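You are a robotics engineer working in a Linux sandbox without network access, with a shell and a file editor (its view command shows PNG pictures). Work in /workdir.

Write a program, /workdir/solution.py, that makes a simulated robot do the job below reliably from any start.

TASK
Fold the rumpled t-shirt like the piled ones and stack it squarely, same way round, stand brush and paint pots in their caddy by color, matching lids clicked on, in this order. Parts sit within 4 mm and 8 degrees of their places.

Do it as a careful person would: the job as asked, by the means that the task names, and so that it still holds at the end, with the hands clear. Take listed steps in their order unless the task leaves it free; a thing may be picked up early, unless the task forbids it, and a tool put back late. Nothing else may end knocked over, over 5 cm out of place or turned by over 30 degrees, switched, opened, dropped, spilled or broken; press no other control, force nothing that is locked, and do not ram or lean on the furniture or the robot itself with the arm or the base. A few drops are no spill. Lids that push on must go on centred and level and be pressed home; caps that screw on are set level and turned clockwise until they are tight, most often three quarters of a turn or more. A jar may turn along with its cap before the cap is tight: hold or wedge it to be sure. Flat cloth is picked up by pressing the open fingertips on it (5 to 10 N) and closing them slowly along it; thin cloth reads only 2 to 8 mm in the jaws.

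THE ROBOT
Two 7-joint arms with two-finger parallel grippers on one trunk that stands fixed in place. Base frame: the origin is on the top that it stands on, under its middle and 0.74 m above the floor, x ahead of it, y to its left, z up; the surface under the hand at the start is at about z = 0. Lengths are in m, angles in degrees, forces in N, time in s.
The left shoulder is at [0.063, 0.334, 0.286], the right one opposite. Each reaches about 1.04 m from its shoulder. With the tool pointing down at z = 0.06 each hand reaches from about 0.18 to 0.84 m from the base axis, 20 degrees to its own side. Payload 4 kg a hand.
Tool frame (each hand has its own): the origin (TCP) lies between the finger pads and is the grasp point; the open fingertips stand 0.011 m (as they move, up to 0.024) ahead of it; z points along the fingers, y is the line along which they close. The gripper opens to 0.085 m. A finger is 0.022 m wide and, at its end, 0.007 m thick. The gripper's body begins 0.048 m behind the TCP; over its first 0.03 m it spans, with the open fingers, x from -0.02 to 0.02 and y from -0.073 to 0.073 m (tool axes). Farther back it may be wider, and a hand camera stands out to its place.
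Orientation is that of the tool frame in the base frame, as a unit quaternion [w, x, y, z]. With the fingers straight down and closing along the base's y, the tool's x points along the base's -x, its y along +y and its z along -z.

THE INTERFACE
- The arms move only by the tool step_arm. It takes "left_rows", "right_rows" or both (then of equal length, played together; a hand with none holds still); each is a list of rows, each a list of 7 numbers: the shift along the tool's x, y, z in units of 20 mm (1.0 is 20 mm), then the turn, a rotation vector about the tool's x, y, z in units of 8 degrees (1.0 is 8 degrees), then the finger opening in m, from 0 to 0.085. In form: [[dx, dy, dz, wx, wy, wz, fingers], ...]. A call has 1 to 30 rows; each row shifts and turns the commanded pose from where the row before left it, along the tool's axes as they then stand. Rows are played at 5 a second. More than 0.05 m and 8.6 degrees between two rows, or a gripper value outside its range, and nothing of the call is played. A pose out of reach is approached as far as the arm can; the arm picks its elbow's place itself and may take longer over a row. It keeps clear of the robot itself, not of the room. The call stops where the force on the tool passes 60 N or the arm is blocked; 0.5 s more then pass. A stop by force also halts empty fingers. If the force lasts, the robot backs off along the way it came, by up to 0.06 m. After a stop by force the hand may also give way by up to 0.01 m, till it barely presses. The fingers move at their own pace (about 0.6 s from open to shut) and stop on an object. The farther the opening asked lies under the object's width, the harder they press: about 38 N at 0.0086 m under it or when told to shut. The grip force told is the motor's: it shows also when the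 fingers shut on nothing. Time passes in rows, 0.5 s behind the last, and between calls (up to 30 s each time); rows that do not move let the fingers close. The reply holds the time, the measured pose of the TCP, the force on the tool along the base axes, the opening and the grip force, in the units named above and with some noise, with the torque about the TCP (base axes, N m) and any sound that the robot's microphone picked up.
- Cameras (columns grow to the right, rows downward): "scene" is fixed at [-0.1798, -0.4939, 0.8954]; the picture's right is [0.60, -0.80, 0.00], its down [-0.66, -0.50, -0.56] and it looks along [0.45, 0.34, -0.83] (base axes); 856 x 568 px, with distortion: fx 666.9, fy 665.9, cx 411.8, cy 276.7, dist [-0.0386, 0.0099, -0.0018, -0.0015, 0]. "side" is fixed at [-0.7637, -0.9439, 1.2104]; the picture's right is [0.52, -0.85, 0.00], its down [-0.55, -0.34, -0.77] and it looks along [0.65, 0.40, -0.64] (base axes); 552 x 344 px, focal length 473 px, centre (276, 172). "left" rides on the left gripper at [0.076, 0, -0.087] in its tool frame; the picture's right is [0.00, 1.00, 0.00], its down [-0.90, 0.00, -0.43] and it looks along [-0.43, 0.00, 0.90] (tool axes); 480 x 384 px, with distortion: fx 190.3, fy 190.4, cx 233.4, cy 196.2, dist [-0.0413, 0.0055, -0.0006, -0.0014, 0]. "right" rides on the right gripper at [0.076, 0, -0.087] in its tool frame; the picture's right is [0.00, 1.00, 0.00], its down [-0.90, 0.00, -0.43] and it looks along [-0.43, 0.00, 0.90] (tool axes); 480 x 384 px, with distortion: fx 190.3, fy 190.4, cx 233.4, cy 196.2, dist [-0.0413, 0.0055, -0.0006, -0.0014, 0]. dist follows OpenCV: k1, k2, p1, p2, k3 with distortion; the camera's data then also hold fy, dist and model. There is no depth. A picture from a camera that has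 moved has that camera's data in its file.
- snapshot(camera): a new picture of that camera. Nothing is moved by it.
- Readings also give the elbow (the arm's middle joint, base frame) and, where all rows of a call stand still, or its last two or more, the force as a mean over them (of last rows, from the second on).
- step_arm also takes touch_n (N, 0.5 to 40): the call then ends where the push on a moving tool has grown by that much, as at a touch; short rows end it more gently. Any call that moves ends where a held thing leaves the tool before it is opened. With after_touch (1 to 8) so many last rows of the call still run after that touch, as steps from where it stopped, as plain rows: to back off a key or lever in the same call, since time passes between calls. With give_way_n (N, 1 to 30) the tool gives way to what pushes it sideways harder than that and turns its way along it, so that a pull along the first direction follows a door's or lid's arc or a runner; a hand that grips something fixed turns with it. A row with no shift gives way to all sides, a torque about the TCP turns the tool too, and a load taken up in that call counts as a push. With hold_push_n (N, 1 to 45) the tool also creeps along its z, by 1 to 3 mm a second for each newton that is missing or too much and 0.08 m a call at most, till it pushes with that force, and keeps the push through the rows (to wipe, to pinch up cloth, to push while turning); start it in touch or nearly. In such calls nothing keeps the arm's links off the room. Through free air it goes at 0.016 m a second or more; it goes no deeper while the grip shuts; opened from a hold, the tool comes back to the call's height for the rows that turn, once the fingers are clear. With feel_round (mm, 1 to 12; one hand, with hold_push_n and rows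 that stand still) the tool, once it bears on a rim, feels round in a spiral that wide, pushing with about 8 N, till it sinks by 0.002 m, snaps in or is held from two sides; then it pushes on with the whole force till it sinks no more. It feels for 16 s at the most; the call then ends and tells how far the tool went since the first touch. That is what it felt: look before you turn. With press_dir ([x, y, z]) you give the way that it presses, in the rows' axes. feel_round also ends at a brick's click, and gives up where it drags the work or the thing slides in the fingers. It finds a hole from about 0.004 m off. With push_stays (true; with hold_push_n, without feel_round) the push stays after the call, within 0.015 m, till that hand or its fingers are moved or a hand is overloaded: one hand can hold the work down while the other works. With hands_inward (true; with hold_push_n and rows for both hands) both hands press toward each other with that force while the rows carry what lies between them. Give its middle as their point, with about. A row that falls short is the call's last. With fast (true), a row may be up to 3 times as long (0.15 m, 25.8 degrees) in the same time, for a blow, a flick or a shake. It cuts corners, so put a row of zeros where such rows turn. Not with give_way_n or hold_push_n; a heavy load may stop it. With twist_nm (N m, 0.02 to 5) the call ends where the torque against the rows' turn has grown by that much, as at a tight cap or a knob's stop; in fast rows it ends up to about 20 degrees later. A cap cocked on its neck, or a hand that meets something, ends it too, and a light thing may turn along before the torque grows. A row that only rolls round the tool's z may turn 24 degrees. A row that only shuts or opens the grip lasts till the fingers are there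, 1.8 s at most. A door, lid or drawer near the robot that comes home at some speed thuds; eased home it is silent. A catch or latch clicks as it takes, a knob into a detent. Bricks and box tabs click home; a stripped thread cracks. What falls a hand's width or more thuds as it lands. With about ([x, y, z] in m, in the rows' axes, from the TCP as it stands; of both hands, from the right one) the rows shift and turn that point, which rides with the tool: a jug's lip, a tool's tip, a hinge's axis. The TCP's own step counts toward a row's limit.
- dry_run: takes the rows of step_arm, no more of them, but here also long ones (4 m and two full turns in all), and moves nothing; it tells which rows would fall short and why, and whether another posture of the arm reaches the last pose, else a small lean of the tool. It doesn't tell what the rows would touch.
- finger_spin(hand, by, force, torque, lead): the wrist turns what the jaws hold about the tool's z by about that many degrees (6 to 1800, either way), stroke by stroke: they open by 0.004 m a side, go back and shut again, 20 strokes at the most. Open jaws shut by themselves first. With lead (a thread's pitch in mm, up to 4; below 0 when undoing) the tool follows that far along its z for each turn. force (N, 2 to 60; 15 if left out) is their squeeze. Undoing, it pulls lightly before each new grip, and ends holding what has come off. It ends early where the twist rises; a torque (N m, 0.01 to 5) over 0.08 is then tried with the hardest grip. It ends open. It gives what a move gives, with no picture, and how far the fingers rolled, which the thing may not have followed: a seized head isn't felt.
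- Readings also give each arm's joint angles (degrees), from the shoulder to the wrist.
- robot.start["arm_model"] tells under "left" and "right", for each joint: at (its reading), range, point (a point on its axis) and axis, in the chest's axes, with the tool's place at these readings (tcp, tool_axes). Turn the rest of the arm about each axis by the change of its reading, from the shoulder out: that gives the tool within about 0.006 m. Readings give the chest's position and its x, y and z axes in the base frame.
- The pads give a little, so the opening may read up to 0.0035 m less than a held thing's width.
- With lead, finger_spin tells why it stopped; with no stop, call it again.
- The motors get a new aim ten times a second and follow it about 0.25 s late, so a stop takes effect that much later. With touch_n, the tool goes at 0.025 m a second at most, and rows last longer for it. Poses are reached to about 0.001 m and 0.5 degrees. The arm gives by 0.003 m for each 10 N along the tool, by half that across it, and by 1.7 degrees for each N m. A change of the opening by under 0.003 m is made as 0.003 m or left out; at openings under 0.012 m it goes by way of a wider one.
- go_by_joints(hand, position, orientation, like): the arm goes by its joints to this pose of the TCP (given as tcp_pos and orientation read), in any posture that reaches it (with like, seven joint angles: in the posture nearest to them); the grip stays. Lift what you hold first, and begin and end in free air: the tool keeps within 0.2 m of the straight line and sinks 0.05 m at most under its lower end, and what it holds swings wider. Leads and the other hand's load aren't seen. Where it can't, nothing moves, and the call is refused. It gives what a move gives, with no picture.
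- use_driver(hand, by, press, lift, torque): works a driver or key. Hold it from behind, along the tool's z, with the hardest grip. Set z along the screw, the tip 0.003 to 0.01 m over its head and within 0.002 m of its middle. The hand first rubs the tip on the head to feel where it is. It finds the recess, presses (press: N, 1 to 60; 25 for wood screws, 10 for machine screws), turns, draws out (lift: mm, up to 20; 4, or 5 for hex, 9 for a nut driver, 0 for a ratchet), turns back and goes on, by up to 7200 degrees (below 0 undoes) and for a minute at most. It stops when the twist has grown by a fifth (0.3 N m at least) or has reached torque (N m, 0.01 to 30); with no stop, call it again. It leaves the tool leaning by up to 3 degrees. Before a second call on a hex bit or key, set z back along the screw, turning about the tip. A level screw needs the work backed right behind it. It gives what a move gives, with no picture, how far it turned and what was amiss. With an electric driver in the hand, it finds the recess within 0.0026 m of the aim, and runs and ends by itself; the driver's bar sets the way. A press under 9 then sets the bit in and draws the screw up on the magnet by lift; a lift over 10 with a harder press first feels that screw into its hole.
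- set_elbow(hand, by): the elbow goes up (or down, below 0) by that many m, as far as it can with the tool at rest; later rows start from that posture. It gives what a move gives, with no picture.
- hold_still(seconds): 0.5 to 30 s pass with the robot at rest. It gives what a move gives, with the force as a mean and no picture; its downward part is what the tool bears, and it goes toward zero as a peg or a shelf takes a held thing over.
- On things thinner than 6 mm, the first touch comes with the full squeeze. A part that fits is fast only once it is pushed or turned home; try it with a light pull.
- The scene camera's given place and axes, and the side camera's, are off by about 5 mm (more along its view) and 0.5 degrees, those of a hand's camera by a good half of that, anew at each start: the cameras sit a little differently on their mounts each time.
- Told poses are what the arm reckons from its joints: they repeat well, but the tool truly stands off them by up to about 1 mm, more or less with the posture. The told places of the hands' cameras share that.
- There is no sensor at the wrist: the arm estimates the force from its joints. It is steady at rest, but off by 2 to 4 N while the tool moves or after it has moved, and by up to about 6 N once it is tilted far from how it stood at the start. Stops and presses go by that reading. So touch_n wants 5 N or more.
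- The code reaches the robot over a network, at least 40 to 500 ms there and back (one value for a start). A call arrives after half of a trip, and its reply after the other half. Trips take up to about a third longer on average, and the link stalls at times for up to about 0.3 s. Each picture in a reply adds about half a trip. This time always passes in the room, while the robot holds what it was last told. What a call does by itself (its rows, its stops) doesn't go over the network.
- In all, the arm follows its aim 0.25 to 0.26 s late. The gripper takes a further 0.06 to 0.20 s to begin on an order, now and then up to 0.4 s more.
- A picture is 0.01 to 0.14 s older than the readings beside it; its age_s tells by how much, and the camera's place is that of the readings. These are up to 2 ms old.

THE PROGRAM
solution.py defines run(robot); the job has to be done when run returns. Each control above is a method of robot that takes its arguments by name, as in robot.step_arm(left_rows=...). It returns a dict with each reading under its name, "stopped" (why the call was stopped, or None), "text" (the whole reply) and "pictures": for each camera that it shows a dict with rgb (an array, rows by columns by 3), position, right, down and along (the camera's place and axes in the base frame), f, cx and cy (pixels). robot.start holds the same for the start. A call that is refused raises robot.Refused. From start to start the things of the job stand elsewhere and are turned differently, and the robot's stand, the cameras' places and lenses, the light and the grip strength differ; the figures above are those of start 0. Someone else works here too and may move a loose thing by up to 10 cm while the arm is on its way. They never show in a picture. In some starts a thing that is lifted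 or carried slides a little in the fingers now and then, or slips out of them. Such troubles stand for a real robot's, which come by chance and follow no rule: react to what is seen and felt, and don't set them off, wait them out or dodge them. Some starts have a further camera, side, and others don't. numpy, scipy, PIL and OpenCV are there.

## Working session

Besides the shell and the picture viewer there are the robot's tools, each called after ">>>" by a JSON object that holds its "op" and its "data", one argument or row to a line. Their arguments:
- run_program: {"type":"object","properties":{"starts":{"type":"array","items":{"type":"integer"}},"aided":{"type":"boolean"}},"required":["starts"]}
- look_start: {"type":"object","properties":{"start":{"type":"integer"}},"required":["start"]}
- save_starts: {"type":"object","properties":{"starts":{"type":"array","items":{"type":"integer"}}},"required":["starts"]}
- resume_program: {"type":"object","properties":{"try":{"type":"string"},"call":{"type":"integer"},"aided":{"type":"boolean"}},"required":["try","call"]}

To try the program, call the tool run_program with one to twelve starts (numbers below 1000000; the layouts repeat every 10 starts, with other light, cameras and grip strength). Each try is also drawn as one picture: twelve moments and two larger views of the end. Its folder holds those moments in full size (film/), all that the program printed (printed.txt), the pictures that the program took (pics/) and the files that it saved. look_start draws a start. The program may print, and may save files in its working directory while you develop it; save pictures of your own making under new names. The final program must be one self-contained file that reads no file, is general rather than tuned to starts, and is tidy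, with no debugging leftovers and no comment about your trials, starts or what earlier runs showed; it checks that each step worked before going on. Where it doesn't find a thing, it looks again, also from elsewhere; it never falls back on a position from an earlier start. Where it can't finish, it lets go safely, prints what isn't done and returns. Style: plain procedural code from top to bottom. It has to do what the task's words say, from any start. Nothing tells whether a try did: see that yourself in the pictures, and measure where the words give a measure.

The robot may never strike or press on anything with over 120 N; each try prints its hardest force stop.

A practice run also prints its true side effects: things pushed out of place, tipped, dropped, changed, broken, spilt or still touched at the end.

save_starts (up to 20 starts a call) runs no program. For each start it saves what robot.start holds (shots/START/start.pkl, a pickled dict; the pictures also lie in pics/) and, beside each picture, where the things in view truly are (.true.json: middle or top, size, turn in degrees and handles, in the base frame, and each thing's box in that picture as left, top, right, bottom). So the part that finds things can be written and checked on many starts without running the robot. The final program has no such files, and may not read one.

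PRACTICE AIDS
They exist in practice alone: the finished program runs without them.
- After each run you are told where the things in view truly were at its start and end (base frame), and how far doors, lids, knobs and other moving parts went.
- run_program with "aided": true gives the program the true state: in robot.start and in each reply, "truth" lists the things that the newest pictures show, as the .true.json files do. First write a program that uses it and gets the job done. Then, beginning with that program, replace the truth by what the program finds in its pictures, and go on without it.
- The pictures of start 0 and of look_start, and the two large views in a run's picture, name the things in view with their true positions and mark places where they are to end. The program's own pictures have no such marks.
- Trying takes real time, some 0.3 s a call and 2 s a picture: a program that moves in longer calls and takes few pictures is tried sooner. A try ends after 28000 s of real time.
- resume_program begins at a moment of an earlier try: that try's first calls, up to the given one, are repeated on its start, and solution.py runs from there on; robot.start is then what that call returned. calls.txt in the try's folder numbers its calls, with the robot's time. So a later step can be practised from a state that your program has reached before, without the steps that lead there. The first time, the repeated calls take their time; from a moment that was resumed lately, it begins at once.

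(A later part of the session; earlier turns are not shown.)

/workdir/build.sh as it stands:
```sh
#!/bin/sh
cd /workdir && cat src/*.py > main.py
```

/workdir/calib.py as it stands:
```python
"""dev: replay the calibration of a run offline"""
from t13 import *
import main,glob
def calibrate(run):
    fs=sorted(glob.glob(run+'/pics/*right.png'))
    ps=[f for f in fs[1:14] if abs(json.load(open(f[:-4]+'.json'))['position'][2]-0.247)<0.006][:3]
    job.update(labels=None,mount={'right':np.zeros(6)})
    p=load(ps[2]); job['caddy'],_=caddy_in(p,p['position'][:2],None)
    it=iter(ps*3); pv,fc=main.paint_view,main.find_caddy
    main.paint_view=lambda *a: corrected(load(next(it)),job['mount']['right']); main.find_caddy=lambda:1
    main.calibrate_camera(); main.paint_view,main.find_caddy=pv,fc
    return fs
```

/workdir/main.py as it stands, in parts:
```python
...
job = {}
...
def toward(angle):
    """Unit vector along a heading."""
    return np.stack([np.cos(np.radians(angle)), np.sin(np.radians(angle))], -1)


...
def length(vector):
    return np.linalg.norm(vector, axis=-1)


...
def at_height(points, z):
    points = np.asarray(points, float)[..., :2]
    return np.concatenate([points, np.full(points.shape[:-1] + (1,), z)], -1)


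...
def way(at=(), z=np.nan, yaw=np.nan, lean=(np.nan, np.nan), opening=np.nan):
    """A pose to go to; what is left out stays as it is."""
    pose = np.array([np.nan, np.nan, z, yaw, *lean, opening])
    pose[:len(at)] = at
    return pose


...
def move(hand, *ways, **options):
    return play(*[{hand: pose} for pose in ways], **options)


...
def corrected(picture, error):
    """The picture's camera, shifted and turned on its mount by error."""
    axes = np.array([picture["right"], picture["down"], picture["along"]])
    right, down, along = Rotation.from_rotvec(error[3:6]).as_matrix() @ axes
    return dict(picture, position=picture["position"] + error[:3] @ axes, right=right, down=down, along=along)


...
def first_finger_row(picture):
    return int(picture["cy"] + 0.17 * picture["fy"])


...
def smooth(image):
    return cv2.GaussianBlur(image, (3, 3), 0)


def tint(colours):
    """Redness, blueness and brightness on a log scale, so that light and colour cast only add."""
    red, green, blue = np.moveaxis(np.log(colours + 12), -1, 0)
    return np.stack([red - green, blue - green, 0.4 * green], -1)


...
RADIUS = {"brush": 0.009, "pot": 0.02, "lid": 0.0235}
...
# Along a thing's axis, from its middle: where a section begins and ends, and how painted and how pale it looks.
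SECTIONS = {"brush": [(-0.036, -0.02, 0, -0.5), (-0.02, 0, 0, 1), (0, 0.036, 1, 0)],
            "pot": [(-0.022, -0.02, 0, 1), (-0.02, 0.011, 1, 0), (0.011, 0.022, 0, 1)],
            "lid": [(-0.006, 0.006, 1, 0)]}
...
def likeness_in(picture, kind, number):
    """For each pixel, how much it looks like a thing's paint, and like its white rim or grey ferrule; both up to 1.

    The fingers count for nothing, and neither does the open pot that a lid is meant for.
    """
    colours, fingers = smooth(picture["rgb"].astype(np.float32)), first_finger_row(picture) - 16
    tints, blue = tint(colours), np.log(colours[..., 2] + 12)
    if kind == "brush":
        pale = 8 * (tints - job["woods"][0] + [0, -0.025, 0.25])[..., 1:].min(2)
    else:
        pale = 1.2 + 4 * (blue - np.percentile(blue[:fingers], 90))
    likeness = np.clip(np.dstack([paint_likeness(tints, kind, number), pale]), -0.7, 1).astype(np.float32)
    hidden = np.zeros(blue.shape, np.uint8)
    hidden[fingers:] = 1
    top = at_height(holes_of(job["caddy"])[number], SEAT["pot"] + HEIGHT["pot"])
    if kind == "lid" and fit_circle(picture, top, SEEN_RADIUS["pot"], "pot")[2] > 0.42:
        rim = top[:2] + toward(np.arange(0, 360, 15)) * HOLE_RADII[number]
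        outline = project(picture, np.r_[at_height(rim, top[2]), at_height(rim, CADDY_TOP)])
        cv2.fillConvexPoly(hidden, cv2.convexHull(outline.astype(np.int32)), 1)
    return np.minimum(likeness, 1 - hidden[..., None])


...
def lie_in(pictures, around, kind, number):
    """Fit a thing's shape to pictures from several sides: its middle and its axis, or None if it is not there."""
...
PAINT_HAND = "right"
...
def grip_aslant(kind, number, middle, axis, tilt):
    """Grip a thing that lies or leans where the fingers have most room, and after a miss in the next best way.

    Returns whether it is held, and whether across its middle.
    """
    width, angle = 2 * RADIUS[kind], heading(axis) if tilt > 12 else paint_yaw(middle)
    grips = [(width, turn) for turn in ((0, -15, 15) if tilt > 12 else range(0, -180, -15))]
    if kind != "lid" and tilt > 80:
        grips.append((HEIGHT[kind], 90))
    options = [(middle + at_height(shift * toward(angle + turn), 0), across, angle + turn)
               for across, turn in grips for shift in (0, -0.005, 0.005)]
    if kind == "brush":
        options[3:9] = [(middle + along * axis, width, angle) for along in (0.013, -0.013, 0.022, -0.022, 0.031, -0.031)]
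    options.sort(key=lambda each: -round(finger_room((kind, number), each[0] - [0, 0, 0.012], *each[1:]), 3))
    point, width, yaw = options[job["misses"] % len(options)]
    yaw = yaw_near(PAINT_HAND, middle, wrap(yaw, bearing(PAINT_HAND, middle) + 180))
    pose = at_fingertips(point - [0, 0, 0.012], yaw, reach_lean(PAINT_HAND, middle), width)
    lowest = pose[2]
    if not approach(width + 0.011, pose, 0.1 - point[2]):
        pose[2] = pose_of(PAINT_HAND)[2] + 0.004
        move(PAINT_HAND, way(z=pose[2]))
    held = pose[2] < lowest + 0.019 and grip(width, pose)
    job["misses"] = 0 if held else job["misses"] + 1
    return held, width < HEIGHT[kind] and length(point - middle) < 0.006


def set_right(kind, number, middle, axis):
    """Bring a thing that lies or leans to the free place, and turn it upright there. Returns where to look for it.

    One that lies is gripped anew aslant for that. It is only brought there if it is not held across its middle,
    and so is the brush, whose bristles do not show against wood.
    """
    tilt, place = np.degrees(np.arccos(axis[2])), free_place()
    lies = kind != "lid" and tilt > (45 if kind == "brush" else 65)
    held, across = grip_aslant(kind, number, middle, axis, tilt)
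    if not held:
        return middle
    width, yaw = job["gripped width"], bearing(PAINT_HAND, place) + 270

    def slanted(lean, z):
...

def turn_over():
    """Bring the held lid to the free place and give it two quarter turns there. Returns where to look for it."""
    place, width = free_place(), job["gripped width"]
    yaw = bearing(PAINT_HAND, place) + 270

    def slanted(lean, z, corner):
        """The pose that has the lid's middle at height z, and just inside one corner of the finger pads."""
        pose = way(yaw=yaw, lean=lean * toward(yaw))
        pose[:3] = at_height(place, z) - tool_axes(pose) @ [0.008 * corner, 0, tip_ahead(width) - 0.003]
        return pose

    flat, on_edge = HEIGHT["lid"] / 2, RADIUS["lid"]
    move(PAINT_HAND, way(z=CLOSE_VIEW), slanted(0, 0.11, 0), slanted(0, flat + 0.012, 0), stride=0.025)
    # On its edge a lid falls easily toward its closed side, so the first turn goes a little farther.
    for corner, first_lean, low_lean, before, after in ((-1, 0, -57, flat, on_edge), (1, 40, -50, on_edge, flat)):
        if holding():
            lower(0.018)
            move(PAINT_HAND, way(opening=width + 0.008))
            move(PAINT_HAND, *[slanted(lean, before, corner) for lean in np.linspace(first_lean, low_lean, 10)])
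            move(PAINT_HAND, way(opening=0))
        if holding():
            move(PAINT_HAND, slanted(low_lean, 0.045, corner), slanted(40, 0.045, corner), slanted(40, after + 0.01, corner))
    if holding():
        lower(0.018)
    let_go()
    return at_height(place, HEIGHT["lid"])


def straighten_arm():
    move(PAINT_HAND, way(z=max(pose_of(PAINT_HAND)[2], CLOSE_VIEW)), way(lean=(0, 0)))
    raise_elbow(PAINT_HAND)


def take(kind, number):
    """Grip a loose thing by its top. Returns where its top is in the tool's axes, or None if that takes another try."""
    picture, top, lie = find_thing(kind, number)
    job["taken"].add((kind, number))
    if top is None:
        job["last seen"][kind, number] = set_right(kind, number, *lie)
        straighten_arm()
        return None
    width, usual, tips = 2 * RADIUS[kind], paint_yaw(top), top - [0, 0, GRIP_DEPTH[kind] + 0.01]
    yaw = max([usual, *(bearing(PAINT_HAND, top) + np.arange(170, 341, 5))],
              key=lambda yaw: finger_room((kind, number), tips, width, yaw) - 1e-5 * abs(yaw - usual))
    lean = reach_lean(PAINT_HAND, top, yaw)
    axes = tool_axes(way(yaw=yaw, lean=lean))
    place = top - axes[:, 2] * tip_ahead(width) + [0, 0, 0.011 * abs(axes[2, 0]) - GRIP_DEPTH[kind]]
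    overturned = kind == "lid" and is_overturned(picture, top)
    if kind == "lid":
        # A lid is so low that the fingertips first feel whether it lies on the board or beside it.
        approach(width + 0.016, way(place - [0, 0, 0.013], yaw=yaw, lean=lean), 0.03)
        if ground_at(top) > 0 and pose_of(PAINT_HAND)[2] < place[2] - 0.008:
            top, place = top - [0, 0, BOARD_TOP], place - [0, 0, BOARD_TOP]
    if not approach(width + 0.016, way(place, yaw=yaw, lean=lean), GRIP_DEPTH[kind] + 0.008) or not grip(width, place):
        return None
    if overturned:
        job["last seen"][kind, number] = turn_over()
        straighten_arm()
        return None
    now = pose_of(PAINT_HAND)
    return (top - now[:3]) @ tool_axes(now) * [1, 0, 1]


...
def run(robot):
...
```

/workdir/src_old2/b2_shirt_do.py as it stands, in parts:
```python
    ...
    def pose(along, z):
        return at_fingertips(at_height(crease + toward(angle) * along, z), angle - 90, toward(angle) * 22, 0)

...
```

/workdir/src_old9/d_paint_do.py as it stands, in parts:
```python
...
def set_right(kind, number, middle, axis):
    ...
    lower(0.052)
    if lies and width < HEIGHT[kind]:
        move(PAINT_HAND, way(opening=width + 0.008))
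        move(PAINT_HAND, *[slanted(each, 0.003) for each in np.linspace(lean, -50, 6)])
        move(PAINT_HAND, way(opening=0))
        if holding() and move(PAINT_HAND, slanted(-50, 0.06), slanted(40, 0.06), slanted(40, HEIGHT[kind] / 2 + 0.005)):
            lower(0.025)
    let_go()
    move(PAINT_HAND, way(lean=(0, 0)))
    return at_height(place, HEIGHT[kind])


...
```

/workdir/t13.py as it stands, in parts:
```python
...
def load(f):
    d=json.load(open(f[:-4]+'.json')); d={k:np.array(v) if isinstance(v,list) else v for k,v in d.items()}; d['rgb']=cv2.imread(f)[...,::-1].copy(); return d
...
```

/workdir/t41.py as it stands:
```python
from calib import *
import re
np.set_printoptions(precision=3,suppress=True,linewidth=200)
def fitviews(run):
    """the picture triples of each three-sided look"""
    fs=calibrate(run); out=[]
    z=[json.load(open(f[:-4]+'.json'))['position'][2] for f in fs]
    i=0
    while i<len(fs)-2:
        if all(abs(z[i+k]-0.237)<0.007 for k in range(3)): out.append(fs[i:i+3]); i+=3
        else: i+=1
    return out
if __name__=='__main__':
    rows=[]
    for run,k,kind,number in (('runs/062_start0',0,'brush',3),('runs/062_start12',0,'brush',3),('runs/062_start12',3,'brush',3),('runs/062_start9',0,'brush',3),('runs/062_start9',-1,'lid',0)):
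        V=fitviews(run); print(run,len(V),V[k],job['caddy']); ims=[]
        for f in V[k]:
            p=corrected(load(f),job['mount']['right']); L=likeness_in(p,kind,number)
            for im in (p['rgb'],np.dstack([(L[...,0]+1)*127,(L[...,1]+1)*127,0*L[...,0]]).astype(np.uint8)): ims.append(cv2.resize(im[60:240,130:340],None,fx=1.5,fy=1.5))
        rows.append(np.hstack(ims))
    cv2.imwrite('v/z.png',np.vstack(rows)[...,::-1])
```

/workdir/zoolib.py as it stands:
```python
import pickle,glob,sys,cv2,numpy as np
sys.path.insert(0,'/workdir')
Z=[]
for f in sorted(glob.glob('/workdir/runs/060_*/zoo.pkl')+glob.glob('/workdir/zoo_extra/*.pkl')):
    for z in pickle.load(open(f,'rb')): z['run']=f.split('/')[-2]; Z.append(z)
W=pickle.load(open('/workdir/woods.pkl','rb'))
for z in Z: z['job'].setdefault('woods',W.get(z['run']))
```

>>> {"op": "run_program", "data": {
  "starts": [9,3,0,12,16,18],
  "aided": true
}}

```text
start 9: the program ran to its end; ended at 589 s after 355 calls; force stops 0; side effects: none; picture: runs/064_start9/film.png
truly, at the start (base frame, m): purple t-shirt middle [0.069, -0.169, 0.032], its own corners (two of the hem, then the upper outer ends) [[0.023, -0.251, 0.004], [0.091, -0.201, 0.001], [0.172, -0.167, 0.003], [-0.018, -0.134, 0.009]], the middle of its top edge [0.094, -0.082, 0.01], 22% lying open; orange paint pot middle [0.293, -0.506, 0.028], turned -45.0 degrees; black paint pot middle [0.344, -0.556, 0.028], turned -45.0 degrees; green paint pot middle [0.243, -0.455, 0.028], turned -45.0 degrees; stencil brush middle [0.202, -0.598, 0.042], turned -45.0 degrees; orange pot lid middle [0.299, -0.607, 0.012], turned -45.0 degrees; black pot lid middle [0.192, -0.5, 0.012], turned -45.0 degrees; green pot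 lid middle [0.245, -0.554, 0.012], turned -45.0 degrees; orange napkin middle [0.666, -0.219, 0.014], its own corners [[0.731, -0.228, 0.001], [0.711, -0.136, 0.004], [0.562, -0.237, 0.001], [0.702, -0.329, 0.001]], 34% lying open; paint board middle [0.286, -0.513, 0.003], turned -45.0 degrees
truly, at the end (base frame, m): purple t-shirt middle [0.069, -0.169, 0.032], its own corners (two of the hem, then the upper outer ends) [[0.023, -0.251, 0.004], [0.091, -0.201, 0.001], [0.172, -0.167, 0.003], [-0.018, -0.134, 0.009]], the middle of its top edge [0.094, -0.082, 0.01], 22% lying open; orange paint pot middle [0.307, -0.384, 0.034], turned -45.0 degrees; black paint pot middle [0.346, -0.423, 0.034], turned -45.0 degrees; green paint pot middle [0.385, -0.463, 0.034], turned -45.0 degrees; stencil brush middle [0.422, -0.499, 0.046], turned -22.0 degrees; orange pot lid middle [0.42, -0.179, 0.006], turned 72.0 degrees; black pot lid middle [0.192, -0.5, 0.012], turned -45.0 degrees; green pot lid middle [0.245, -0.554, 0.012], turned -45.0 degrees; paint caddy middle [0.357, -0.442, 0.018], turned -45.0 degrees; paint board middle [0.286, -0.513, 0.003], turned -45.0 degrees
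Stopped: a lid does not click on. Not done: click the lids on.

start 3: the program ran to its end; ended at 566 s after 433 calls; force stops 0; side effects: none; picture: runs/064_start3/film.png
truly, at the start (base frame, m): purple t-shirt middle [0.14, -0.169, 0.032], its own corners (two of the hem, then the upper outer ends) [[0.094, -0.251, 0.004], [0.162, -0.201, 0.001], [0.242, -0.167, 0.003], [0.052, -0.134, 0.009]], the middle of its top edge [0.165, -0.082, 0.01], 22% lying open; orange paint pot middle [0.364, -0.506, 0.028], turned -45.0 degrees; black paint pot middle [0.415, -0.556, 0.028], turned -45.0 degrees; green paint pot middle [0.313, -0.455, 0.028], turned -45.0 degrees; stencil brush middle [0.272, -0.598, 0.042], turned -45.0 degrees; orange pot lid middle [0.37, -0.607, 0.012], turned -45.0 degrees; black pot lid middle [0.262, -0.5, 0.012], turned -45.0 degrees; green pot lid middle [0.316, -0.554, 0.012], turned -45.0 degrees; paint caddy middle [0.428, -0.442, 0.018], turned -45.0 degrees; paint board middle [0.357, -0.513, 0.003], turned -45.0 degrees
truly, at the end (base frame, m): purple t-shirt middle [0.14, -0.169, 0.032], its own corners (two of the hem, then the upper outer ends) [[0.094, -0.251, 0.004], [0.162, -0.201, 0.001], [0.242, -0.167, 0.003], [0.052, -0.134, 0.009]], the middle of its top edge [0.165, -0.082, 0.01], 22% lying open; orange paint pot middle [0.381, -0.383, 0.034], turned -47.0 degrees; black paint pot middle [0.419, -0.422, 0.034], turned -24.0 degrees; green paint pot middle [0.459, -0.463, 0.034], turned -45.0 degrees; stencil brush middle [0.493, -0.498, 0.046], turned 46.0 degrees; orange pot lid middle [0.381, -0.383, 0.055], turned 9.0 degrees; black pot lid middle [0.386, -0.462, 0.026], turned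 -29.0 degrees; green pot lid middle [0.316, -0.554, 0.012], turned -45.0 degrees; paint caddy middle [0.429, -0.441, 0.018], turned -45.0 degrees; paint board middle [0.357, -0.513, 0.003], turned -45.0 degrees
Stopped: a lid does not click on. Not done: click the lids on.

start 0: the program ran to its end; ended at 335 s after 194 calls; force stops 0; side effects: none; picture: runs/064_start0/film.png
truly, at the start (base frame, m): purple t-shirt middle [0.14, -0.099, 0.032], its own corners (two of the hem, then the upper outer ends) [[0.094, -0.18, 0.004], [0.162, -0.13, 0.001], [0.242, -0.096, 0.003], [0.052, -0.063, 0.009]], the middle of its top edge [0.165, -0.012, 0.01], 22% lying open; orange paint pot middle [0.364, -0.435, 0.028], turned -45.0 degrees; black paint pot middle [0.415, -0.486, 0.028], turned -45.0 degrees; green paint pot middle [0.313, -0.384, 0.028], turned -45.0 degrees; stencil brush middle [0.272, -0.527, 0.042], turned -45.0 degrees; orange pot lid middle [0.37, -0.537, 0.012], turned -45.0 degrees; black pot lid middle [0.262, -0.429, 0.012], turned -45.0 degrees; green pot lid middle [0.316, -0.483, 0.012], turned -45.0 degrees; paint caddy middle [0.428, -0.371, 0.018], turned -45.0 degrees; paint board middle [0.357, -0.442, 0.003], turned -45.0 degrees; orange napkin middle [0.737, -0.148, 0.014], its own corners [[0.801, -0.157, 0.001], [0.782, -0.065, 0.004], [0.633, -0.167, 0.001], [0.773, -0.258, 0.001]], 34% lying open
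truly, at the end (base frame, m): purple t-shirt middle [0.14, -0.099, 0.032], its own corners (two of the hem, then the upper outer ends) [[0.094, -0.18, 0.004], [0.162, -0.13, 0.001], [0.242, -0.096, 0.003], [0.052, -0.063, 0.009]], the middle of its top edge [0.165, -0.012, 0.01], 22% lying open; orange paint pot middle [0.364, -0.435, 0.028], turned -45.0 degrees; black paint pot middle [0.415, -0.486, 0.028], turned -45.0 degrees; green paint pot middle [0.313, -0.384, 0.028], turned -45.0 degrees; stencil brush middle [0.465, -0.075, 0.036], turned 78.0 degrees; orange pot lid middle [0.37, -0.537, 0.012], turned -45.0 degrees; black pot lid middle [0.262, -0.429, 0.012], turned -45.0 degrees; green pot lid middle [0.315, -0.484, 0.012], turned -45.0 degrees; orange napkin middle [0.737, -0.148, 0.014], its own corners [[0.801, -0.157, 0.001], [0.782, -0.065, 0.004], [0.633, -0.167, 0.001], [0.773, -0.258, 0.001]], 34% lying open; paint caddy middle [0.428, -0.371, 0.018], turned -45.0 degrees
Stopped: a brush is not to be seen. Not done: stand the brush and the pots in the caddy; click the lids on.

start 12: the program ran to its end; ended at 254 s after 161 calls; force stops 0; side effects: none; picture: runs/064_start12/film.png
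truly, at the start (base frame, m): purple t-shirt middle [0.069, -0.169, 0.032], its own corners (two of the hem, then the upper outer ends) [[0.023, -0.251, 0.004], [0.091, -0.201, 0.001], [0.172, -0.167, 0.003], [-0.018, -0.134, 0.009]], the middle of its top edge [0.094, -0.082, 0.01], 22% lying open; orange paint pot middle [0.293, -0.506, 0.028], turned -45.0 degrees; black paint pot middle [0.344, -0.556, 0.028], turned -45.0 degrees; green paint pot middle [0.243, -0.455, 0.028], turned -45.0 degrees; stencil brush middle [0.202, -0.598, 0.042], turned -45.0 degrees; orange pot lid middle [0.299, -0.607, 0.012], turned -45.0 degrees; black pot lid middle [0.192, -0.5, 0.012], turned -45.0 degrees; green pot lid middle [0.245, -0.554, 0.012], turned -45.0 degrees; paint board middle [0.286, -0.513, 0.003], turned -45.0 degrees
truly, at the end (base frame, m): purple t-shirt middle [0.069, -0.169, 0.032], its own corners (two of the hem, then the upper outer ends) [[0.023, -0.251, 0.004], [0.091, -0.201, 0.001], [0.172, -0.167, 0.003], [-0.018, -0.134, 0.009]], the middle of its top edge [0.094, -0.082, 0.01], 22% lying open; orange paint pot middle [0.305, -0.382, 0.034], turned -45.0 degrees; black paint pot middle [0.345, -0.422, 0.034], turned -45.0 degrees; green paint pot middle [0.385, -0.46, 0.034], turned -45.0 degrees; stencil brush middle [0.42, -0.496, 0.046], turned -77.0 degrees; orange pot lid middle [0.299, -0.607, 0.012], turned -45.0 degrees; black pot lid middle [0.192, -0.5, 0.012], turned -45.0 degrees; green pot lid middle [0.245, -0.554, 0.012], turned -45.0 degrees; paint caddy middle [0.355, -0.44, 0.018], turned -45.0 degrees; paint board middle [0.286, -0.513, 0.003], turned -45.0 degrees; folded purple t-shirt middle [-0.094, 0.21, 0.03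], turned -65.0 degrees

start 16: the program ran to its end; ended at 437 s after 319 calls; force stops 0; side effects: none; picture: runs/064_start16/film.png
truly, at the start (base frame, m): purple t-shirt middle [0.175, -0.134, 0.032], its own corners (two of the hem, then the upper outer ends) [[0.129, -0.216, 0.004], [0.197, -0.165, 0.001], [0.278, -0.132, 0.003], [0.088, -0.099, 0.009]], the middle of its top edge [0.2, -0.047, 0.01], 22% lying open; orange paint pot middle [0.4, -0.47, 0.028], turned -45.0 degrees; black paint pot middle [0.45, -0.521, 0.028], turned -45.0 degrees; green paint pot middle [0.349, -0.419, 0.028], turned -45.0 degrees; stencil brush middle [0.308, -0.562, 0.042], turned -45.0 degrees; orange pot lid middle [0.405, -0.572, 0.012], turned -45.0 degrees; black pot lid middle [0.298, -0.465, 0.012], turned -45.0 degrees; green pot lid middle [0.351, -0.518, 0.012], turned -45.0 degrees; paint board middle [0.392, -0.477, 0.003], turned -45.0 degrees; paint caddy middle [0.463, -0.407, 0.018], turned -45.0 degrees
truly, at the end (base frame, m): purple t-shirt middle [0.175, -0.134, 0.032], its own corners (two of the hem, then the upper outer ends) [[0.129, -0.216, 0.004], [0.197, -0.165, 0.001], [0.278, -0.132, 0.003], [0.088, -0.099, 0.009]], the middle of its top edge [0.2, -0.047, 0.01], 22% lying open; orange paint pot middle [0.414, -0.349, 0.034], turned -45.0 degrees; black paint pot middle [0.453, -0.388, 0.034], turned -42.0 degrees; green paint pot middle [0.492, -0.429, 0.034], turned -45.0 degrees; stencil brush middle [0.444, -0.453, 0.014], turned 33.0 degrees; orange pot lid middle [0.405, -0.572, 0.012], turned -45.0 degrees; black pot lid middle [0.298, -0.465, 0.012], turned -45.0 degrees; green pot lid middle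 [0.352, -0.518, 0.012], turned -45.0 degrees; paint caddy middle [0.463, -0.407, 0.018], turned -45.0 degrees; paint board middle [0.393, -0.477, 0.003], turned -45.0 degrees; orange napkin middle [0.772, -0.183, 0.014], its own corners [[0.837, -0.192, 0.001], [0.817, -0.101, 0.004], [0.669, -0.202, 0.001], [0.808, -0.294, 0.001]], 34% lying open
Stopped: a brush does not go into its hole. Not done: stand the brush and the pots in the caddy; click the lids on.

start 18: the program ran to its end; ended at 221 s after 158 calls; force stops 0; side effects: none; picture: runs/064_start18/film.png
truly, at the start (base frame, m): purple t-shirt middle [0.14, -0.099, 0.032], its own corners (two of the hem, then the upper outer ends) [[0.094, -0.18, 0.004], [0.162, -0.13, 0.001], [0.242, -0.096, 0.003], [0.052, -0.063, 0.009]], the middle of its top edge [0.165, -0.012, 0.01], 22% lying open; orange paint pot middle [0.364, -0.435, 0.028], turned -45.0 degrees; black paint pot middle [0.415, -0.486, 0.028], turned -45.0 degrees; green paint pot middle [0.313, -0.384, 0.028], turned -45.0 degrees; stencil brush middle [0.272, -0.527, 0.042], turned -45.0 degrees; orange pot lid middle [0.37, -0.537, 0.012], turned -45.0 degrees; black pot lid middle [0.262, -0.429, 0.012], turned -45.0 degrees; green pot lid middle [0.316, -0.483, 0.012], turned -45.0 degrees; paint caddy middle [0.428, -0.371, 0.018], turned -45.0 degrees; paint board middle [0.357, -0.442, 0.003], turned -45.0 degrees
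truly, at the end (base frame, m): purple t-shirt middle [0.14, -0.099, 0.032], its own corners (two of the hem, then the upper outer ends) [[0.094, -0.18, 0.004], [0.162, -0.13, 0.001], [0.242, -0.096, 0.003], [0.052, -0.063, 0.009]], the middle of its top edge [0.165, -0.012, 0.01], 22% lying open; orange paint pot middle [0.377, -0.314, 0.034], turned -45.0 degrees; black paint pot middle [0.417, -0.353, 0.034], turned -45.0 degrees; green paint pot middle [0.456, -0.392, 0.034], turned -45.0 degrees; stencil brush middle [0.491, -0.428, 0.046], turned -101.0 degrees; orange pot lid middle [0.37, -0.537, 0.012], turned -45.0 degrees; black pot lid middle [0.262, -0.429, 0.012], turned -45.0 degrees; green pot lid middle [0.316, -0.483, 0.012], turned -45.0 degrees; paint caddy middle [0.427, -0.371, 0.018], turned -45.0 degrees; paint board middle [0.357, -0.442, 0.003], turned -45.0 degrees
```

```bash
cd /workdir; for s in 0 16; do echo == $s; grep -E '^(DROPPED|TRUTH brush|SEE_FROM|GRIP )' runs/064_start$s/log.txt | cut -c1-160 | head -30; done; for s in 9 3; do echo == $s;  grep -E '^(DROPPED|TRUTH lid|SEE_FROM|GRIP 0.047|TURN_OVER)' runs/064_start$s/log.txt | cut -c1-150 | head -44; done
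```

```text
== 0
TRUTH brush 3 ('caddy', array([-0.001, -0.22 ]), 'at', [0.272, -0.527, 0.042], 'tilt', 0)
GRIP 0.0180 [ 0.2726 -0.5281  0.0803] -> True
DROPPED brush 3 0.51
SEE_FROM_THREE_SIDES brush 3 [ 0.3365 -0.4509  0.078 ] -> ([ 0.3596 -0.465   0.017 ], [-0.8969  0.3653 -0.2491])
TRUTH brush 3 ('caddy', array([ 0.014, -0.115]), 'at', [0.357, -0.464, 0.015], 'tilt', 91)
GRIP 0.0180 [  0.3874  -0.4764   0.0369 157.8376  -0.       0.       0.018 ] -> True
SEE_FROM_THREE_SIDES brush 3 [ 0.4852 -0.1061  0.072 ] -> ([ 0.4808 -0.0989  0.0076], [ 0.5485 -0.831  -0.0929])
TRUTH brush 3 ('caddy', array([-0.156,  0.23 ]), 'at', [0.48, -0.099, 0.009], 'tilt', 91)
GRIP 0.0180 [  0.4808  -0.0989   0.0286 303.428    0.       0.       0.018 ] -> True
SEE_FROM_THREE_SIDES brush 3 [ 0.4656 -0.0762  0.072 ] -> ([ 0.4487 -0.0837  0.0472], [ 0.9461  0.2234 -0.2346])
TRUTH brush 3 ('caddy', array([-0.185,  0.236]), 'at', [0.464, -0.075, 0.036], 'tilt', 0)
GRIP 0.0180 [  0.4487  -0.0837   0.0594 373.2886   0.       0.       0.018 ] -> False
SEE_FROM_THREE_SIDES brush 3 [ 0.5134 -0.015   0.072 ] -> ([ 0.5289 -0.0068  0.0026], [-0.444  -0.8797  0.1701])
TRUTH brush 3 ('caddy', array([-0.178,  0.296]), 'at', [0.512, -0.037, 0.009], 'tilt', 91)
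GRIP 0.0180 [  0.5312  -0.0023   0.029  243.2193   0.       0.       0.018 ] -> True
SEE_FROM_THREE_SIDES brush 3 [ 0.4708 -0.0849  0.072 ] -> ([ 0.4669 -0.0791  0.0019], [ 0.5559 -0.7881  0.2643])
TRUTH brush 3 ('caddy', array([-0.148,  0.229]), 'at', [0.485, -0.106, 0.009], 'tilt', 91)
GRIP 0.0180 [  0.4669  -0.0791   0.0285 305.1947   0.       0.       0.018 ] -> True
== 16
TRUTH brush 3 ('caddy', array([ 0.001, -0.219]), 'at', [0.308, -0.562, 0.042], 'tilt', 0)
GRIP 0.0180 [ 0.3074 -0.5625  0.0803] -> True
DROPPED brush 3 0.62
SEE_FROM_THREE_SIDES brush 3 [ 0.4308 -0.4326  0.078 ] -> ([ 0.4423 -0.4569  0.0143], [-0.445   0.8927 -0.0709])
TRUTH brush 3 ('caddy', array([ 0.02 , -0.047]), 'at', [0.443, -0.454, 0.015], 'tilt', 91)
SEE_FROM_THREE_SIDES brush 3 [ 0.4311 -0.4326  0.078 ] -> ([ 0.4429 -0.4564  0.014 ], [-0.4649  0.8825 -0.0709])
TRUTH brush 3 ('caddy', array([ 0.02 , -0.047]), 'at', [0.443, -0.454, 0.015], 'tilt', 91)
SEE_FROM_THREE_SIDES brush 3 [ 0.4314 -0.4329  0.078 ] -> ([ 0.4424 -0.4566  0.014 ], [-0.442   0.8934 -0.0804])
TRUTH brush 3 ('caddy', array([ 0.02 , -0.047]), 'at', [0.443, -0.454, 0.015], 'tilt', 90)
GRIP 0.0400 [ 0.3992 -0.4704  0.0557] -> True
GRIP 0.0400 [ 0.4493 -0.5194  0.0557] -> True
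GRIP 0.0400 [ 0.3483 -0.4196  0.0557] -> True
SEE_FROM_THREE_SIDES brush 3 [ 0.4301 -0.4316  0.078 ] -> ([ 0.4432 -0.4561  0.0174], [-0.4591  0.8611 -0.2187])
TRUTH brush 3 ('caddy', array([ 0.02 , -0.045]), 'at', [0.444, -0.453, 0.014], 'tilt', 91)
SEE_FROM_THREE_SIDES brush 3 [ 0.4314 -0.4322  0.078 ] -> ([ 0.4431 -0.4559  0.0174], [-0.4691  0.8609 -0.1972])
TRUTH brush 3 ('caddy', array([ 0.02 , -0.045]), 'at', [0.444, -0.453, 0.014], 'tilt', 91)
SEE_FROM_THREE_SIDES brush 3 [ 0.4316 -0.4324  0.078 ] -> ([ 0.443  -0.4561  0.0174], [-0.4605  0.858  -0.2273])
TRUTH brush 3 ('caddy', array([ 0.02 , -0.045]), 'at', [0.444, -0.453, 0.014], 'tilt', 91)
GRIP 0.0180 [  0.4573  -0.4827   0.0513 118.2224  -0.       0.       0.018 ] -> False
SEE_FROM_THREE_SIDES brush 3 [ 0.4315 -0.4321  0.078 ] -> ([ 0.4432 -0.456   0.0166], [-0.4571  0.8708 -0.181 ])
TRUTH brush 3 ('caddy', array([ 0.02 , -0.045]), 'at', [0.444, -0.453, 0.014], 'tilt', 91)
SEE_FROM_THREE_SIDES brush 3 [ 0.4319 -0.4324  0.078 ] -> ([ 0.443  -0.4558  0.017 ], [-0.4653  0.8595 -0.2118])
TRUTH brush 3 ('caddy', array([ 0.02 , -0.045]), 'at', [0.444, -0.453, 0.014], 'tilt', 91)
SEE_FROM_THREE_SIDES brush 3 [ 0.4323 -0.433   0.078 ] -> ([ 0.4438 -0.4553  0.0181], [-0.4816  0.8495 -0.2157])
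TRUTH brush 3 ('caddy', array([ 0.02 , -0.045]), 'at', [0.444, -0.453, 0.014], 'tilt', 91)
SEE_FROM_THREE_SIDES brush 3 [ 0.4317 -0.4321  0.078 ] -> ([ 0.444  -0.4556  0.0163], [-0.4913  0.8545 -0.1685])
TRUTH brush 3 ('caddy', array([ 0.02 , -0.045]), 'at', [0.444, -0.453, 0.014], 'tilt', 91)
SEE_FROM_THREE_SIDES brush 3 [ 0.4324 -0.4332  0.078 ] -> ([ 0.443  -0.4559  0.0167], [-0.4573  0.8743 -0.1628])
TRUTH brush 3 ('caddy', array([ 0.02 , -0.045]), 'at', [0.444, -0.453, 0.014], 'tilt', 91)
== 9
DROPPED brush 3 0.81
SEE_FROM_THREE_SIDES brush 3 [ 0.3901 -0.5126  0.102 ] -> ([ 0.391  -0.5145  0.0624], [-0.0653  0.0954  0.9933])
TRUTH lid 0 ('caddy', array([ 0.078, -0.157]), 'at', [0.299, -0.607, 0.012], 'tilt', 0)
GRIP 0.0470 [ 0.2992 -0.6067  0.0291] -> True
DROPPED lid 0 0.88
TRUTH lid 0 ('caddy', array([-0.02 , -0.058]), 'at', [0.3, -0.468, 0.012], 'tilt', 180)
GRIP 0.0470 [ 0.2992 -0.4664  0.0291] -> True
TURN_OVER -> [ 0.3992 -0.1428  0.012 ]
TRUTH lid 0 ('caddy', array([-0.144,  0.224]), 'at', [0.413, -0.181, 0.006], 'tilt', 180)
GRIP 0.0470 [ 0.4113 -0.1788  0.0231] -> True
TURN_OVER -> [ 0.3992 -0.1428  0.012 ]
TRUTH lid 0 ('caddy', array([-0.14 ,  0.232]), 'at', [0.421, -0.178, 0.006], 'tilt', 180)
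GRIP 0.0470 [ 0.4199 -0.1764  0.0231] -> True
TURN_OVER -> [ 0.3992 -0.1428  0.012 ]
TRUTH lid 0 ('caddy', array([-0.143,  0.231]), 'at', [0.418, -0.177, 0.006], 'tilt', 180)
GRIP 0.0470 [ 0.417  -0.1752  0.0231] -> True
TURN_OVER -> [ 0.3992 -0.1428  0.012 ]
TRUTH lid 0 ('caddy', array([-0.132,  0.229]), 'at', [0.425, -0.186, 0.006], 'tilt', 180)
GRIP 0.0470 [ 0.4244 -0.1846  0.0231] -> False
TRUTH lid 0 ('caddy', array([-0.089,  0.29 ]), 'at', [0.498, -0.174, 0.006], 'tilt', 180)
GRIP 0.0470 [ 0.4953 -0.1709  0.0231] -> True
TURN_OVER -> [ 0.3992 -0.1428  0.012 ]
TRUTH lid 0 ('caddy', array([-0.143,  0.227]), 'at', [0.416, -0.18, 0.006], 'tilt', 180)
GRIP 0.0470 [ 0.4141 -0.1776  0.0231] -> True
TURN_OVER -> [ 0.3992 -0.1428  0.012 ]
TRUTH lid 0 ('caddy', array([-0.143,  0.228]), 'at', [0.417, -0.179, 0.006], 'tilt', 180)
GRIP 0.0470 [ 0.4162 -0.1769  0.0231] -> True
TURN_OVER -> [ 0.3992 -0.1428  0.012 ]
TRUTH lid 0 ('caddy', array([-0.14 ,  0.231]), 'at', [0.42, -0.179, 0.006], 'tilt', 180)
GRIP 0.0470 [ 0.4187 -0.1775  0.0231] -> True
TURN_OVER -> [ 0.3992 -0.1428  0.012 ]
== 3
DROPPED brush 3 0.73
SEE_FROM_THREE_SIDES brush 3 [ 0.3873 -0.5283  0.078 ] -> ([ 0.4074 -0.5286  0.0146], [-0.822  -0.512  -0.2492])
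SEE_FROM_THREE_SIDES brush 3 [ 0.4422 -0.1392  0.072 ] -> ([ 0.4351 -0.1326  0.0064], [ 0.5135 -0.8502 -0.1164])
SEE_FROM_THREE_SIDES brush 3 [ 0.4303 -0.1113  0.072 ] -> ([ 0.4136 -0.1149  0.0441], [ 0.9723  0.0124 -0.2335])
SEE_FROM_THREE_SIDES brush 3 [ 0.4828 -0.0904  0.072 ] -> ([ 0.4678 -0.1028  0.007 ], [ 0.9718  0.1216 -0.2018])
SEE_FROM_THREE_SIDES brush 3 [ 0.4305 -0.1118  0.072 ] -> ([ 0.4316 -0.1124  0.0333], [0.0166 0.0381 0.9991])
TRUTH lid 0 ('caddy', array([ 0.078, -0.159]), 'at', [0.37, -0.607, 0.012], 'tilt', 0)
GRIP 0.0470 [ 0.3703 -0.6063  0.0291] -> True
DROPPED lid 0 0.65
SEE_FROM_THREE_SIDES lid 0 [ 0.3801 -0.4502  0.03  ] -> ([ 0.3797 -0.4524  0.0261], [-0.5781 -0.535   0.616 ])
TRUTH lid 0 ('caddy', array([-0.026, -0.044]), 'at', [0.379, -0.453, 0.027], 'tilt', 50)
GRIP 0.0470 [  0.376   -0.4558   0.0357 222.7839  -0.       0.       0.047 ] -> True
TRUTH lid 0 ('caddy', array([-0.248,  0.237]), 'at', [0.423, -0.098, 0.006], 'tilt', 0)
GRIP 0.0470 [ 0.4233 -0.098   0.0231] -> True
TRUTH lid 1 ('caddy', array([-0.074, -0.16 ]), 'at', [0.263, -0.5, 0.012], 'tilt', 0)
GRIP 0.0470 [ 0.2627 -0.4987  0.0291] -> True
DROPPED lid 1 0.69
SEE_FROM_THREE_SIDES lid 1 [ 0.3816 -0.4458  0.03  ] -> ([ 0.3819 -0.4458  0.0218], [-0.4266 -0.5822  0.6921])
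TRUTH lid 1 ('caddy', array([-0.032, -0.042]), 'at', [0.377, -0.447, 0.028], 'tilt', 52)
SEE_FROM_THREE_SIDES lid 1 [ 0.3819 -0.4458  0.03  ] -> ([ 0.3813 -0.4457  0.0221], [-0.476  -0.5773  0.6634])
TRUTH lid 1 ('caddy', array([-0.032, -0.042]), 'at', [0.377, -0.447, 0.028], 'tilt', 52)
SEE_FROM_THREE_SIDES lid 1 [ 0.3813 -0.4457  0.03  ] -> ([ 0.3826 -0.4461  0.02  ], [-0.4391 -0.5579  0.7042])
TRUTH lid 1 ('caddy', array([-0.032, -0.042]), 'at', [0.377, -0.447, 0.028], 'tilt', 52)
SEE_FROM_THREE_SIDES lid 1 [ 0.3826 -0.4481  0.03  ] -> ([ 0.3823 -0.449   0.0214], [-0.5418 -0.5953  0.5934])
TRUTH lid 1 ('caddy', array([-0.029, -0.042]), 'at', [0.379, -0.45, 0.027], 'tilt', 54)
SEE_FROM_THREE_SIDES lid 1 [ 0.3843 -0.451   0.03  ] -> ([ 0.3843 -0.4518  0.0218], [-0.5114 -0.5972  0.6179])
TRUTH lid 1 ('caddy', array([-0.025, -0.043]), 'at', [0.381, -0.453, 0.027], 'tilt', 52)
SEE_FROM_THREE_SIDES lid 1 [ 0.3843 -0.4518  0.03  ] -> ([ 0.3846 -0.4518  0.0212], [-0.5046 -0.594   0.6266])
TRUTH lid 1 ('caddy', array([-0.025, -0.043]), 'at', [0.381, -0.453, 0.027], 'tilt', 52)
SEE_FROM_THREE_SIDES lid 1 [ 0.3866 -0.4538  0.03  ] -> ([ 0.3865 -0.4551  0.0202], [-0.5218 -0.5577  0.6456])
TRUTH lid 1 ('caddy', array([-0.021, -0.044]), 'at', [0.383, -0.456, 0.026], 'tilt', 49)
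SEE_FROM_THREE_SIDES lid 1 [ 0.3905 -0.4591  0.03  ] -> ([ 0.388  -0.4572  0.021 ], [-0.4724 -0.5572  0.6829])
TRUTH lid 1 ('caddy', array([-0.02 , -0.044]), 'at', [0.384, -0.458, 0.026], 'tilt', 48)
SEE_FROM_THREE_SIDES lid 1 [ 0.388  -0.4572  0.03  ] -> ([ 0.3889 -0.4586  0.0183], [-0.5011 -0.54    0.6762])
TRUTH lid 1 ('caddy', array([-0.019, -0.045]), 'at', [0.384, -0.459, 0.026], 'tilt', 47)
```

```bash
cd /workdir; cat > t44.py <<'E'
from t41 import *
import zoolib,copy,main,pickle,ast
C=[]
def cases(run,which):
    V=fitviews(run); L=open(run+'/log.txt').read().splitlines(); T=[]
    for i,l in enumerate(L):
        if l.startswith('SEE_FROM'):
            t=next((m for m in L[i+1:i+4] if m.startswith('TRUTH')),'')
            a=np.array(re.search(r'\[(.*?)\]',l)[1].split(),float)
            m=re.search(r"'at', (\[.*?\]), 'tilt', (\d+)",t)
            T.append((l.split()[1],a,m and np.array(ast.literal_eval(m[1])),m and int(m[2])))
    print(run,len(V),len(T))
    # match triples by where the first picture looks
    for k in which:
        if k>=len(T) or T[k][0]!='brush' or T[k][2] is None: continue
        a=T[k][1]; cand=[v for v in V]
        v=V[k] if len(V)==len(T) else None
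        if v is None: print(' skip'); continue
        C.append((copy.deepcopy(job),[corrected(load(f),job['mount']['right']) for f in v],a,T[k][2],T[k][3],run[5:]+':%d'%k))
cases('runs/062_start0',[0]); cases('runs/062_start9',[0])
for s,w in ((0,[0]),(12,[0,4,5]),(16,[0]),(18,[0,1]),(9,[0]),(3,[0])): cases('runs/063_start%d'%s,w)
for s,w in ((0,range(5)),(12,range(6)),(16,[0,3]),(18,range(6)),(3,range(5)),(9,[0])): cases('runs/064_start%d'%s,w)
for z in zoolib.Z:
    if z['kind']=='brush': c=np.array(z['truth']['centre']); C.append((z['job'],z['pics'][1:4],c+[0.01,0,0],c,z['truth']['tilt'],'zoo'))
pickle.dump(C,open('v/brushes.pkl','wb')); print(len(C),[(c[5],c[4]) for c in C])
E
python3 t44.py; cat > t45.py <<'E'
import pickle,main,sys
from main import *
np.set_printoptions(precision=2,suppress=True,linewidth=200)
C=pickle.load(open('v/brushes.pkl','rb')); real=main.likeness_in
def variant(f):
    def L(picture,kind,number):
        out=real(picture,kind,number); t=tint(smooth(picture['rgb'].astype(np.float32))); w=job['woods'][0]
        g=np.clip(f(t,w),-0.7,1); g[first_finger_row(picture)-16:]=0; out[...,1]=g; return out
    return L
def gl(t,w): return 8*(t-w+[0,-0.025,0.25])[...,1:].min(2)
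def med(g,n=41): return (cv2.medianBlur(np.clip(g*40+128,0,255).astype(np.uint8),n)-128.0)/40
V={'greylight':gl,
   'minus':lambda t,w:gl(t,w)-med(gl(t,w)),
   'minuspos':lambda t,w:gl(t,w)-np.maximum(med(gl(t,w)),0),
   'gminus':lambda t,w:np.minimum(8*t[...,1]-med(8*(t[...,1]-w[1]))-8*w[1],8*(t[...,2]-w[2])+2),
   }
S={'a':[(-0.036,-0.02,0,-0.5),(-0.02,0,0,0.5),(0,0.036,1,0)],'b':[(-0.036,-0.02,0,-1),(-0.02,0,0,1),(0,0.036,1,0)]}
for sn in sys.argv[1:]:
  main.SECTIONS['brush']=S[sn]
  for vn,f in V.items():
    main.likeness_in=variant(f); out=[]
    for j,P,a,c,tilt,name in C:
        job.update(j)
        r=lie_in(P,a,'brush',3); out.append(-1 if r is None else int(1000*length(r[0]-c)))
    print(sn,'%10s'%vn,' '.join('%2d'%o for o in out),flush=True)
E
(python3 t45.py a > v/a.txt & python3 t45.py b > v/b.txt; wait); cat v/a.txt v/b.txt
```

```text
runs/062_start0 9 9
runs/062_start9 2 2
runs/063_start0 9 9
runs/063_start12 9 9
runs/063_start16 9 9
runs/063_start18 9 9
runs/063_start9 1 1
runs/063_start3 2 2
runs/064_start0 5 5
runs/064_start12 3 3
runs/064_start16 11 11
runs/064_start18 3 3
runs/064_start3 15 15
runs/064_start9 1 1
33 [('062_start0:0', 91), ('062_start9:0', 0), ('063_start0:0', 91), ('063_start12:0', 91), ('063_start12:4', 91), ('063_start12:5', 91), ('063_start16:0', 91), ('063_start18:0', 91), ('063_start18:1', 91), ('063_start9:0', 0), ('063_start3:0', 0), ('064_start0:0', 91), ('064_start0:1', 91), ('064_start0:2', 0), ('064_start0:3', 91), ('064_start0:4', 91), ('064_start12:0', 91), ('064_start12:1', 91), ('064_start12:2', 0), ('064_start16:0', 91), ('064_start16:3', 91), ('064_start18:0', 91), ('064_start18:1', 91), ('064_start18:2', 0), ('064_start3:0', 91), ('064_start3:1', 91), ('064_start3:2', 0), ('064_start3:3', 91), ('064_start3:4',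 0), ('064_start9:0', 0), ('zoo', 98), ('zoo', 44), ('zoo', 0)]
a  greylight  2  2  3 36 36 36  2 35 36  3  3  3  2  6  3 33 36  1  5  2  3  3  2  4  2  3  6  3  6  3  1  3  4
a      minus  2  1  3  4 36 35  2  2 35  2  4 34  0  5  2 34  1  1  6  2  4  2  2  4  2  2  6  3  6  3  1  2  3
a   minuspos  2  4  3 37 38 38  2 36 36  3  4  3  0  5  2 34  1  1  6  3 35  2  2  4  2  2  6  3  6  3  2  2  5
a     gminus  2  4  3  4  5  3  3  3  3  2  3  2  0  7  2 34  1  1  6  2  2  3  2  5  2  1  6  3  6  3  1  3  4
b  greylight  2  4  4  1 37 37  2  3 36  2 -1  3  3  3  3  5  2  2  1  3  3  3  2  2  3  3  2  3  2  3  1  3  4
b      minus  2 -1  3  1  1  1  2  2  2  0 -1  2  2  3  3  7  1  2  4  2  2  2  2  5  3  2  6  3  5  0  1  2  1
b   minuspos  2  3  4  1 36  2  2 36 36  2 -1  3  2  3  3  7  2  2  4  3  3  3  2  5  2  2  6  3  5  2  2  3  4
b     gminus  3 -1  3  1  1  1  3  3  2  0 -1  3  1  3  3  6  2  1  5  3  3  3  3  3  3  1  5  3  5  1  1  2  2
```

```bash
cd /workdir; python3 - <<'E'
s=open('t45.py').read()
a=s.index("V={"); b=s.index("S={")
s=s[:a]+'''V={'box':lambda t,w:8*np.minimum(t[...,1]-cv2.blur(t[...,1],(41,41)),t[...,2]-w[2]+0.25)} if sys.argv[2]=='0' else {'boxonly':lambda t,w:8*(t[...,1]-cv2.blur(t[...,1],(41,41)))}
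'''+s[b:]
s=s.replace("for sn in sys.argv[1:]:","for sn in sys.argv[1:2]:")
open('t47.py','w').write(s)
E
(python3 t47.py b 0 > v/a.txt & python3 t47.py b 1 > v/b.txt; wait); cat v/a.txt v/b.txt
```

```text
b        box  2 -1  2  1  1  1  2  6  5  0  2 36  3  4  3 34  1  1  4  3  3  2  2  2  3  2  5  3  6  0  2  2  3
b    boxonly  2  1  2  1 45 45  2  4  3  0  3 35  2  3  3 34  1  1  4  2  2  2  3  2  2  3  5  3  5  0  1  3  1
```

```bash
cd /workdir; python3 - <<'E'
p='src/c_paint_see.py'; s=open(p).read()
s=s.replace('''        pale = 8 * (tints - job["woods"][0] + [0, -0.025, 0.25])[..., 1:].min(2)
''','''        # The ferrule is greyer than wood round it, and the bristles are yellower than the table; black paint is neither.
        _, grey, light = np.moveaxis(tints - job["woods"][0], -1, 0)
        round_it = cv2.medianBlur(np.clip(128 + 320 * grey, 0, 255).astype(np.uint8), 41) / 320 - 0.4
        pale = 8 * np.minimum(grey - round_it, light + 0.25)
''')
s=s.replace("(-0.036, -0.02, 0, -0.5)","(-0.036, -0.02, 0, -1)")
open(p,'w').write(s)
p='src/d_paint_do.py'; s=open(p).read()
old8=open('src_old8/d_paint_do.py').read()
t=old8[old8.index('def turn_over'):old8.index('def take')].replace("    move(PAINT_HAND, way(lean=(0, 0)))\n","")
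s=s[:s.index('def turn_over')]+t+s[s.index('def straighten_arm'):]
s=s.replace("held = pose[2] < lowest + 0.019 and","held = pose[2] < lowest + 0.01 + RADIUS[kind] and")
s=s.replace('''        options[3:9] = [(middle + along * axis, width, angle) for along in (0.013, -0.013, 0.022, -0.022, 0.031, -0.031)]
''','''        options[3:9] = [(middle + along * axis + at_height(aside * toward(angle + 90), 0), width, angle)
                        for aside in (0, -0.004, 0.004) for along in (0.015, -0.015, 0.03, -0.03)]
''')
s=s.replace('''    One that lies is gripped anew aslant for that. It is only brought there if it is not held across its middle,
    and so is the brush, whose bristles do not show against wood.
''','''    One that lies is gripped anew aslant for that. It is only brought there if it is not held across its middle,
    and so is a brush from the board, whose bristles hardly show against wood.
''')
open(p,'w').write(s)
E
./build.sh; cat > t48.py <<'E'
import pickle,main,sys
from main import *
out=[]
for j,P,a,c,tilt,name in pickle.load(open('v/brushes.pkl','rb')):
    job.update(j); r=lie_in(P,a,'brush',3); out.append((-1,tilt) if r is None else (int(1000*length(r[0]-c)),int(np.degrees(np.arccos(r[1][2])))-tilt))
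print(out)
E
python3 t48.py
```

```text
[(2, 3), (1, 3), (3, 0), (1, 0), (1, 0), (1, 0), (2, 3), (2, 7), (4, 13), (1, 2), (-1, 0), (3, 13), (1, 7), (3, 1), (3, 4), (5, 1), (1, 3), (1, 13), (5, 6), (2, -2), (2, 0), (2, 1), (3, 13), (3, 6), (3, 8), (1, 9), (5, 6), (3, 13), (5, 7), (1, 2), (1, 6), (2, -1), (2, 5)]
```

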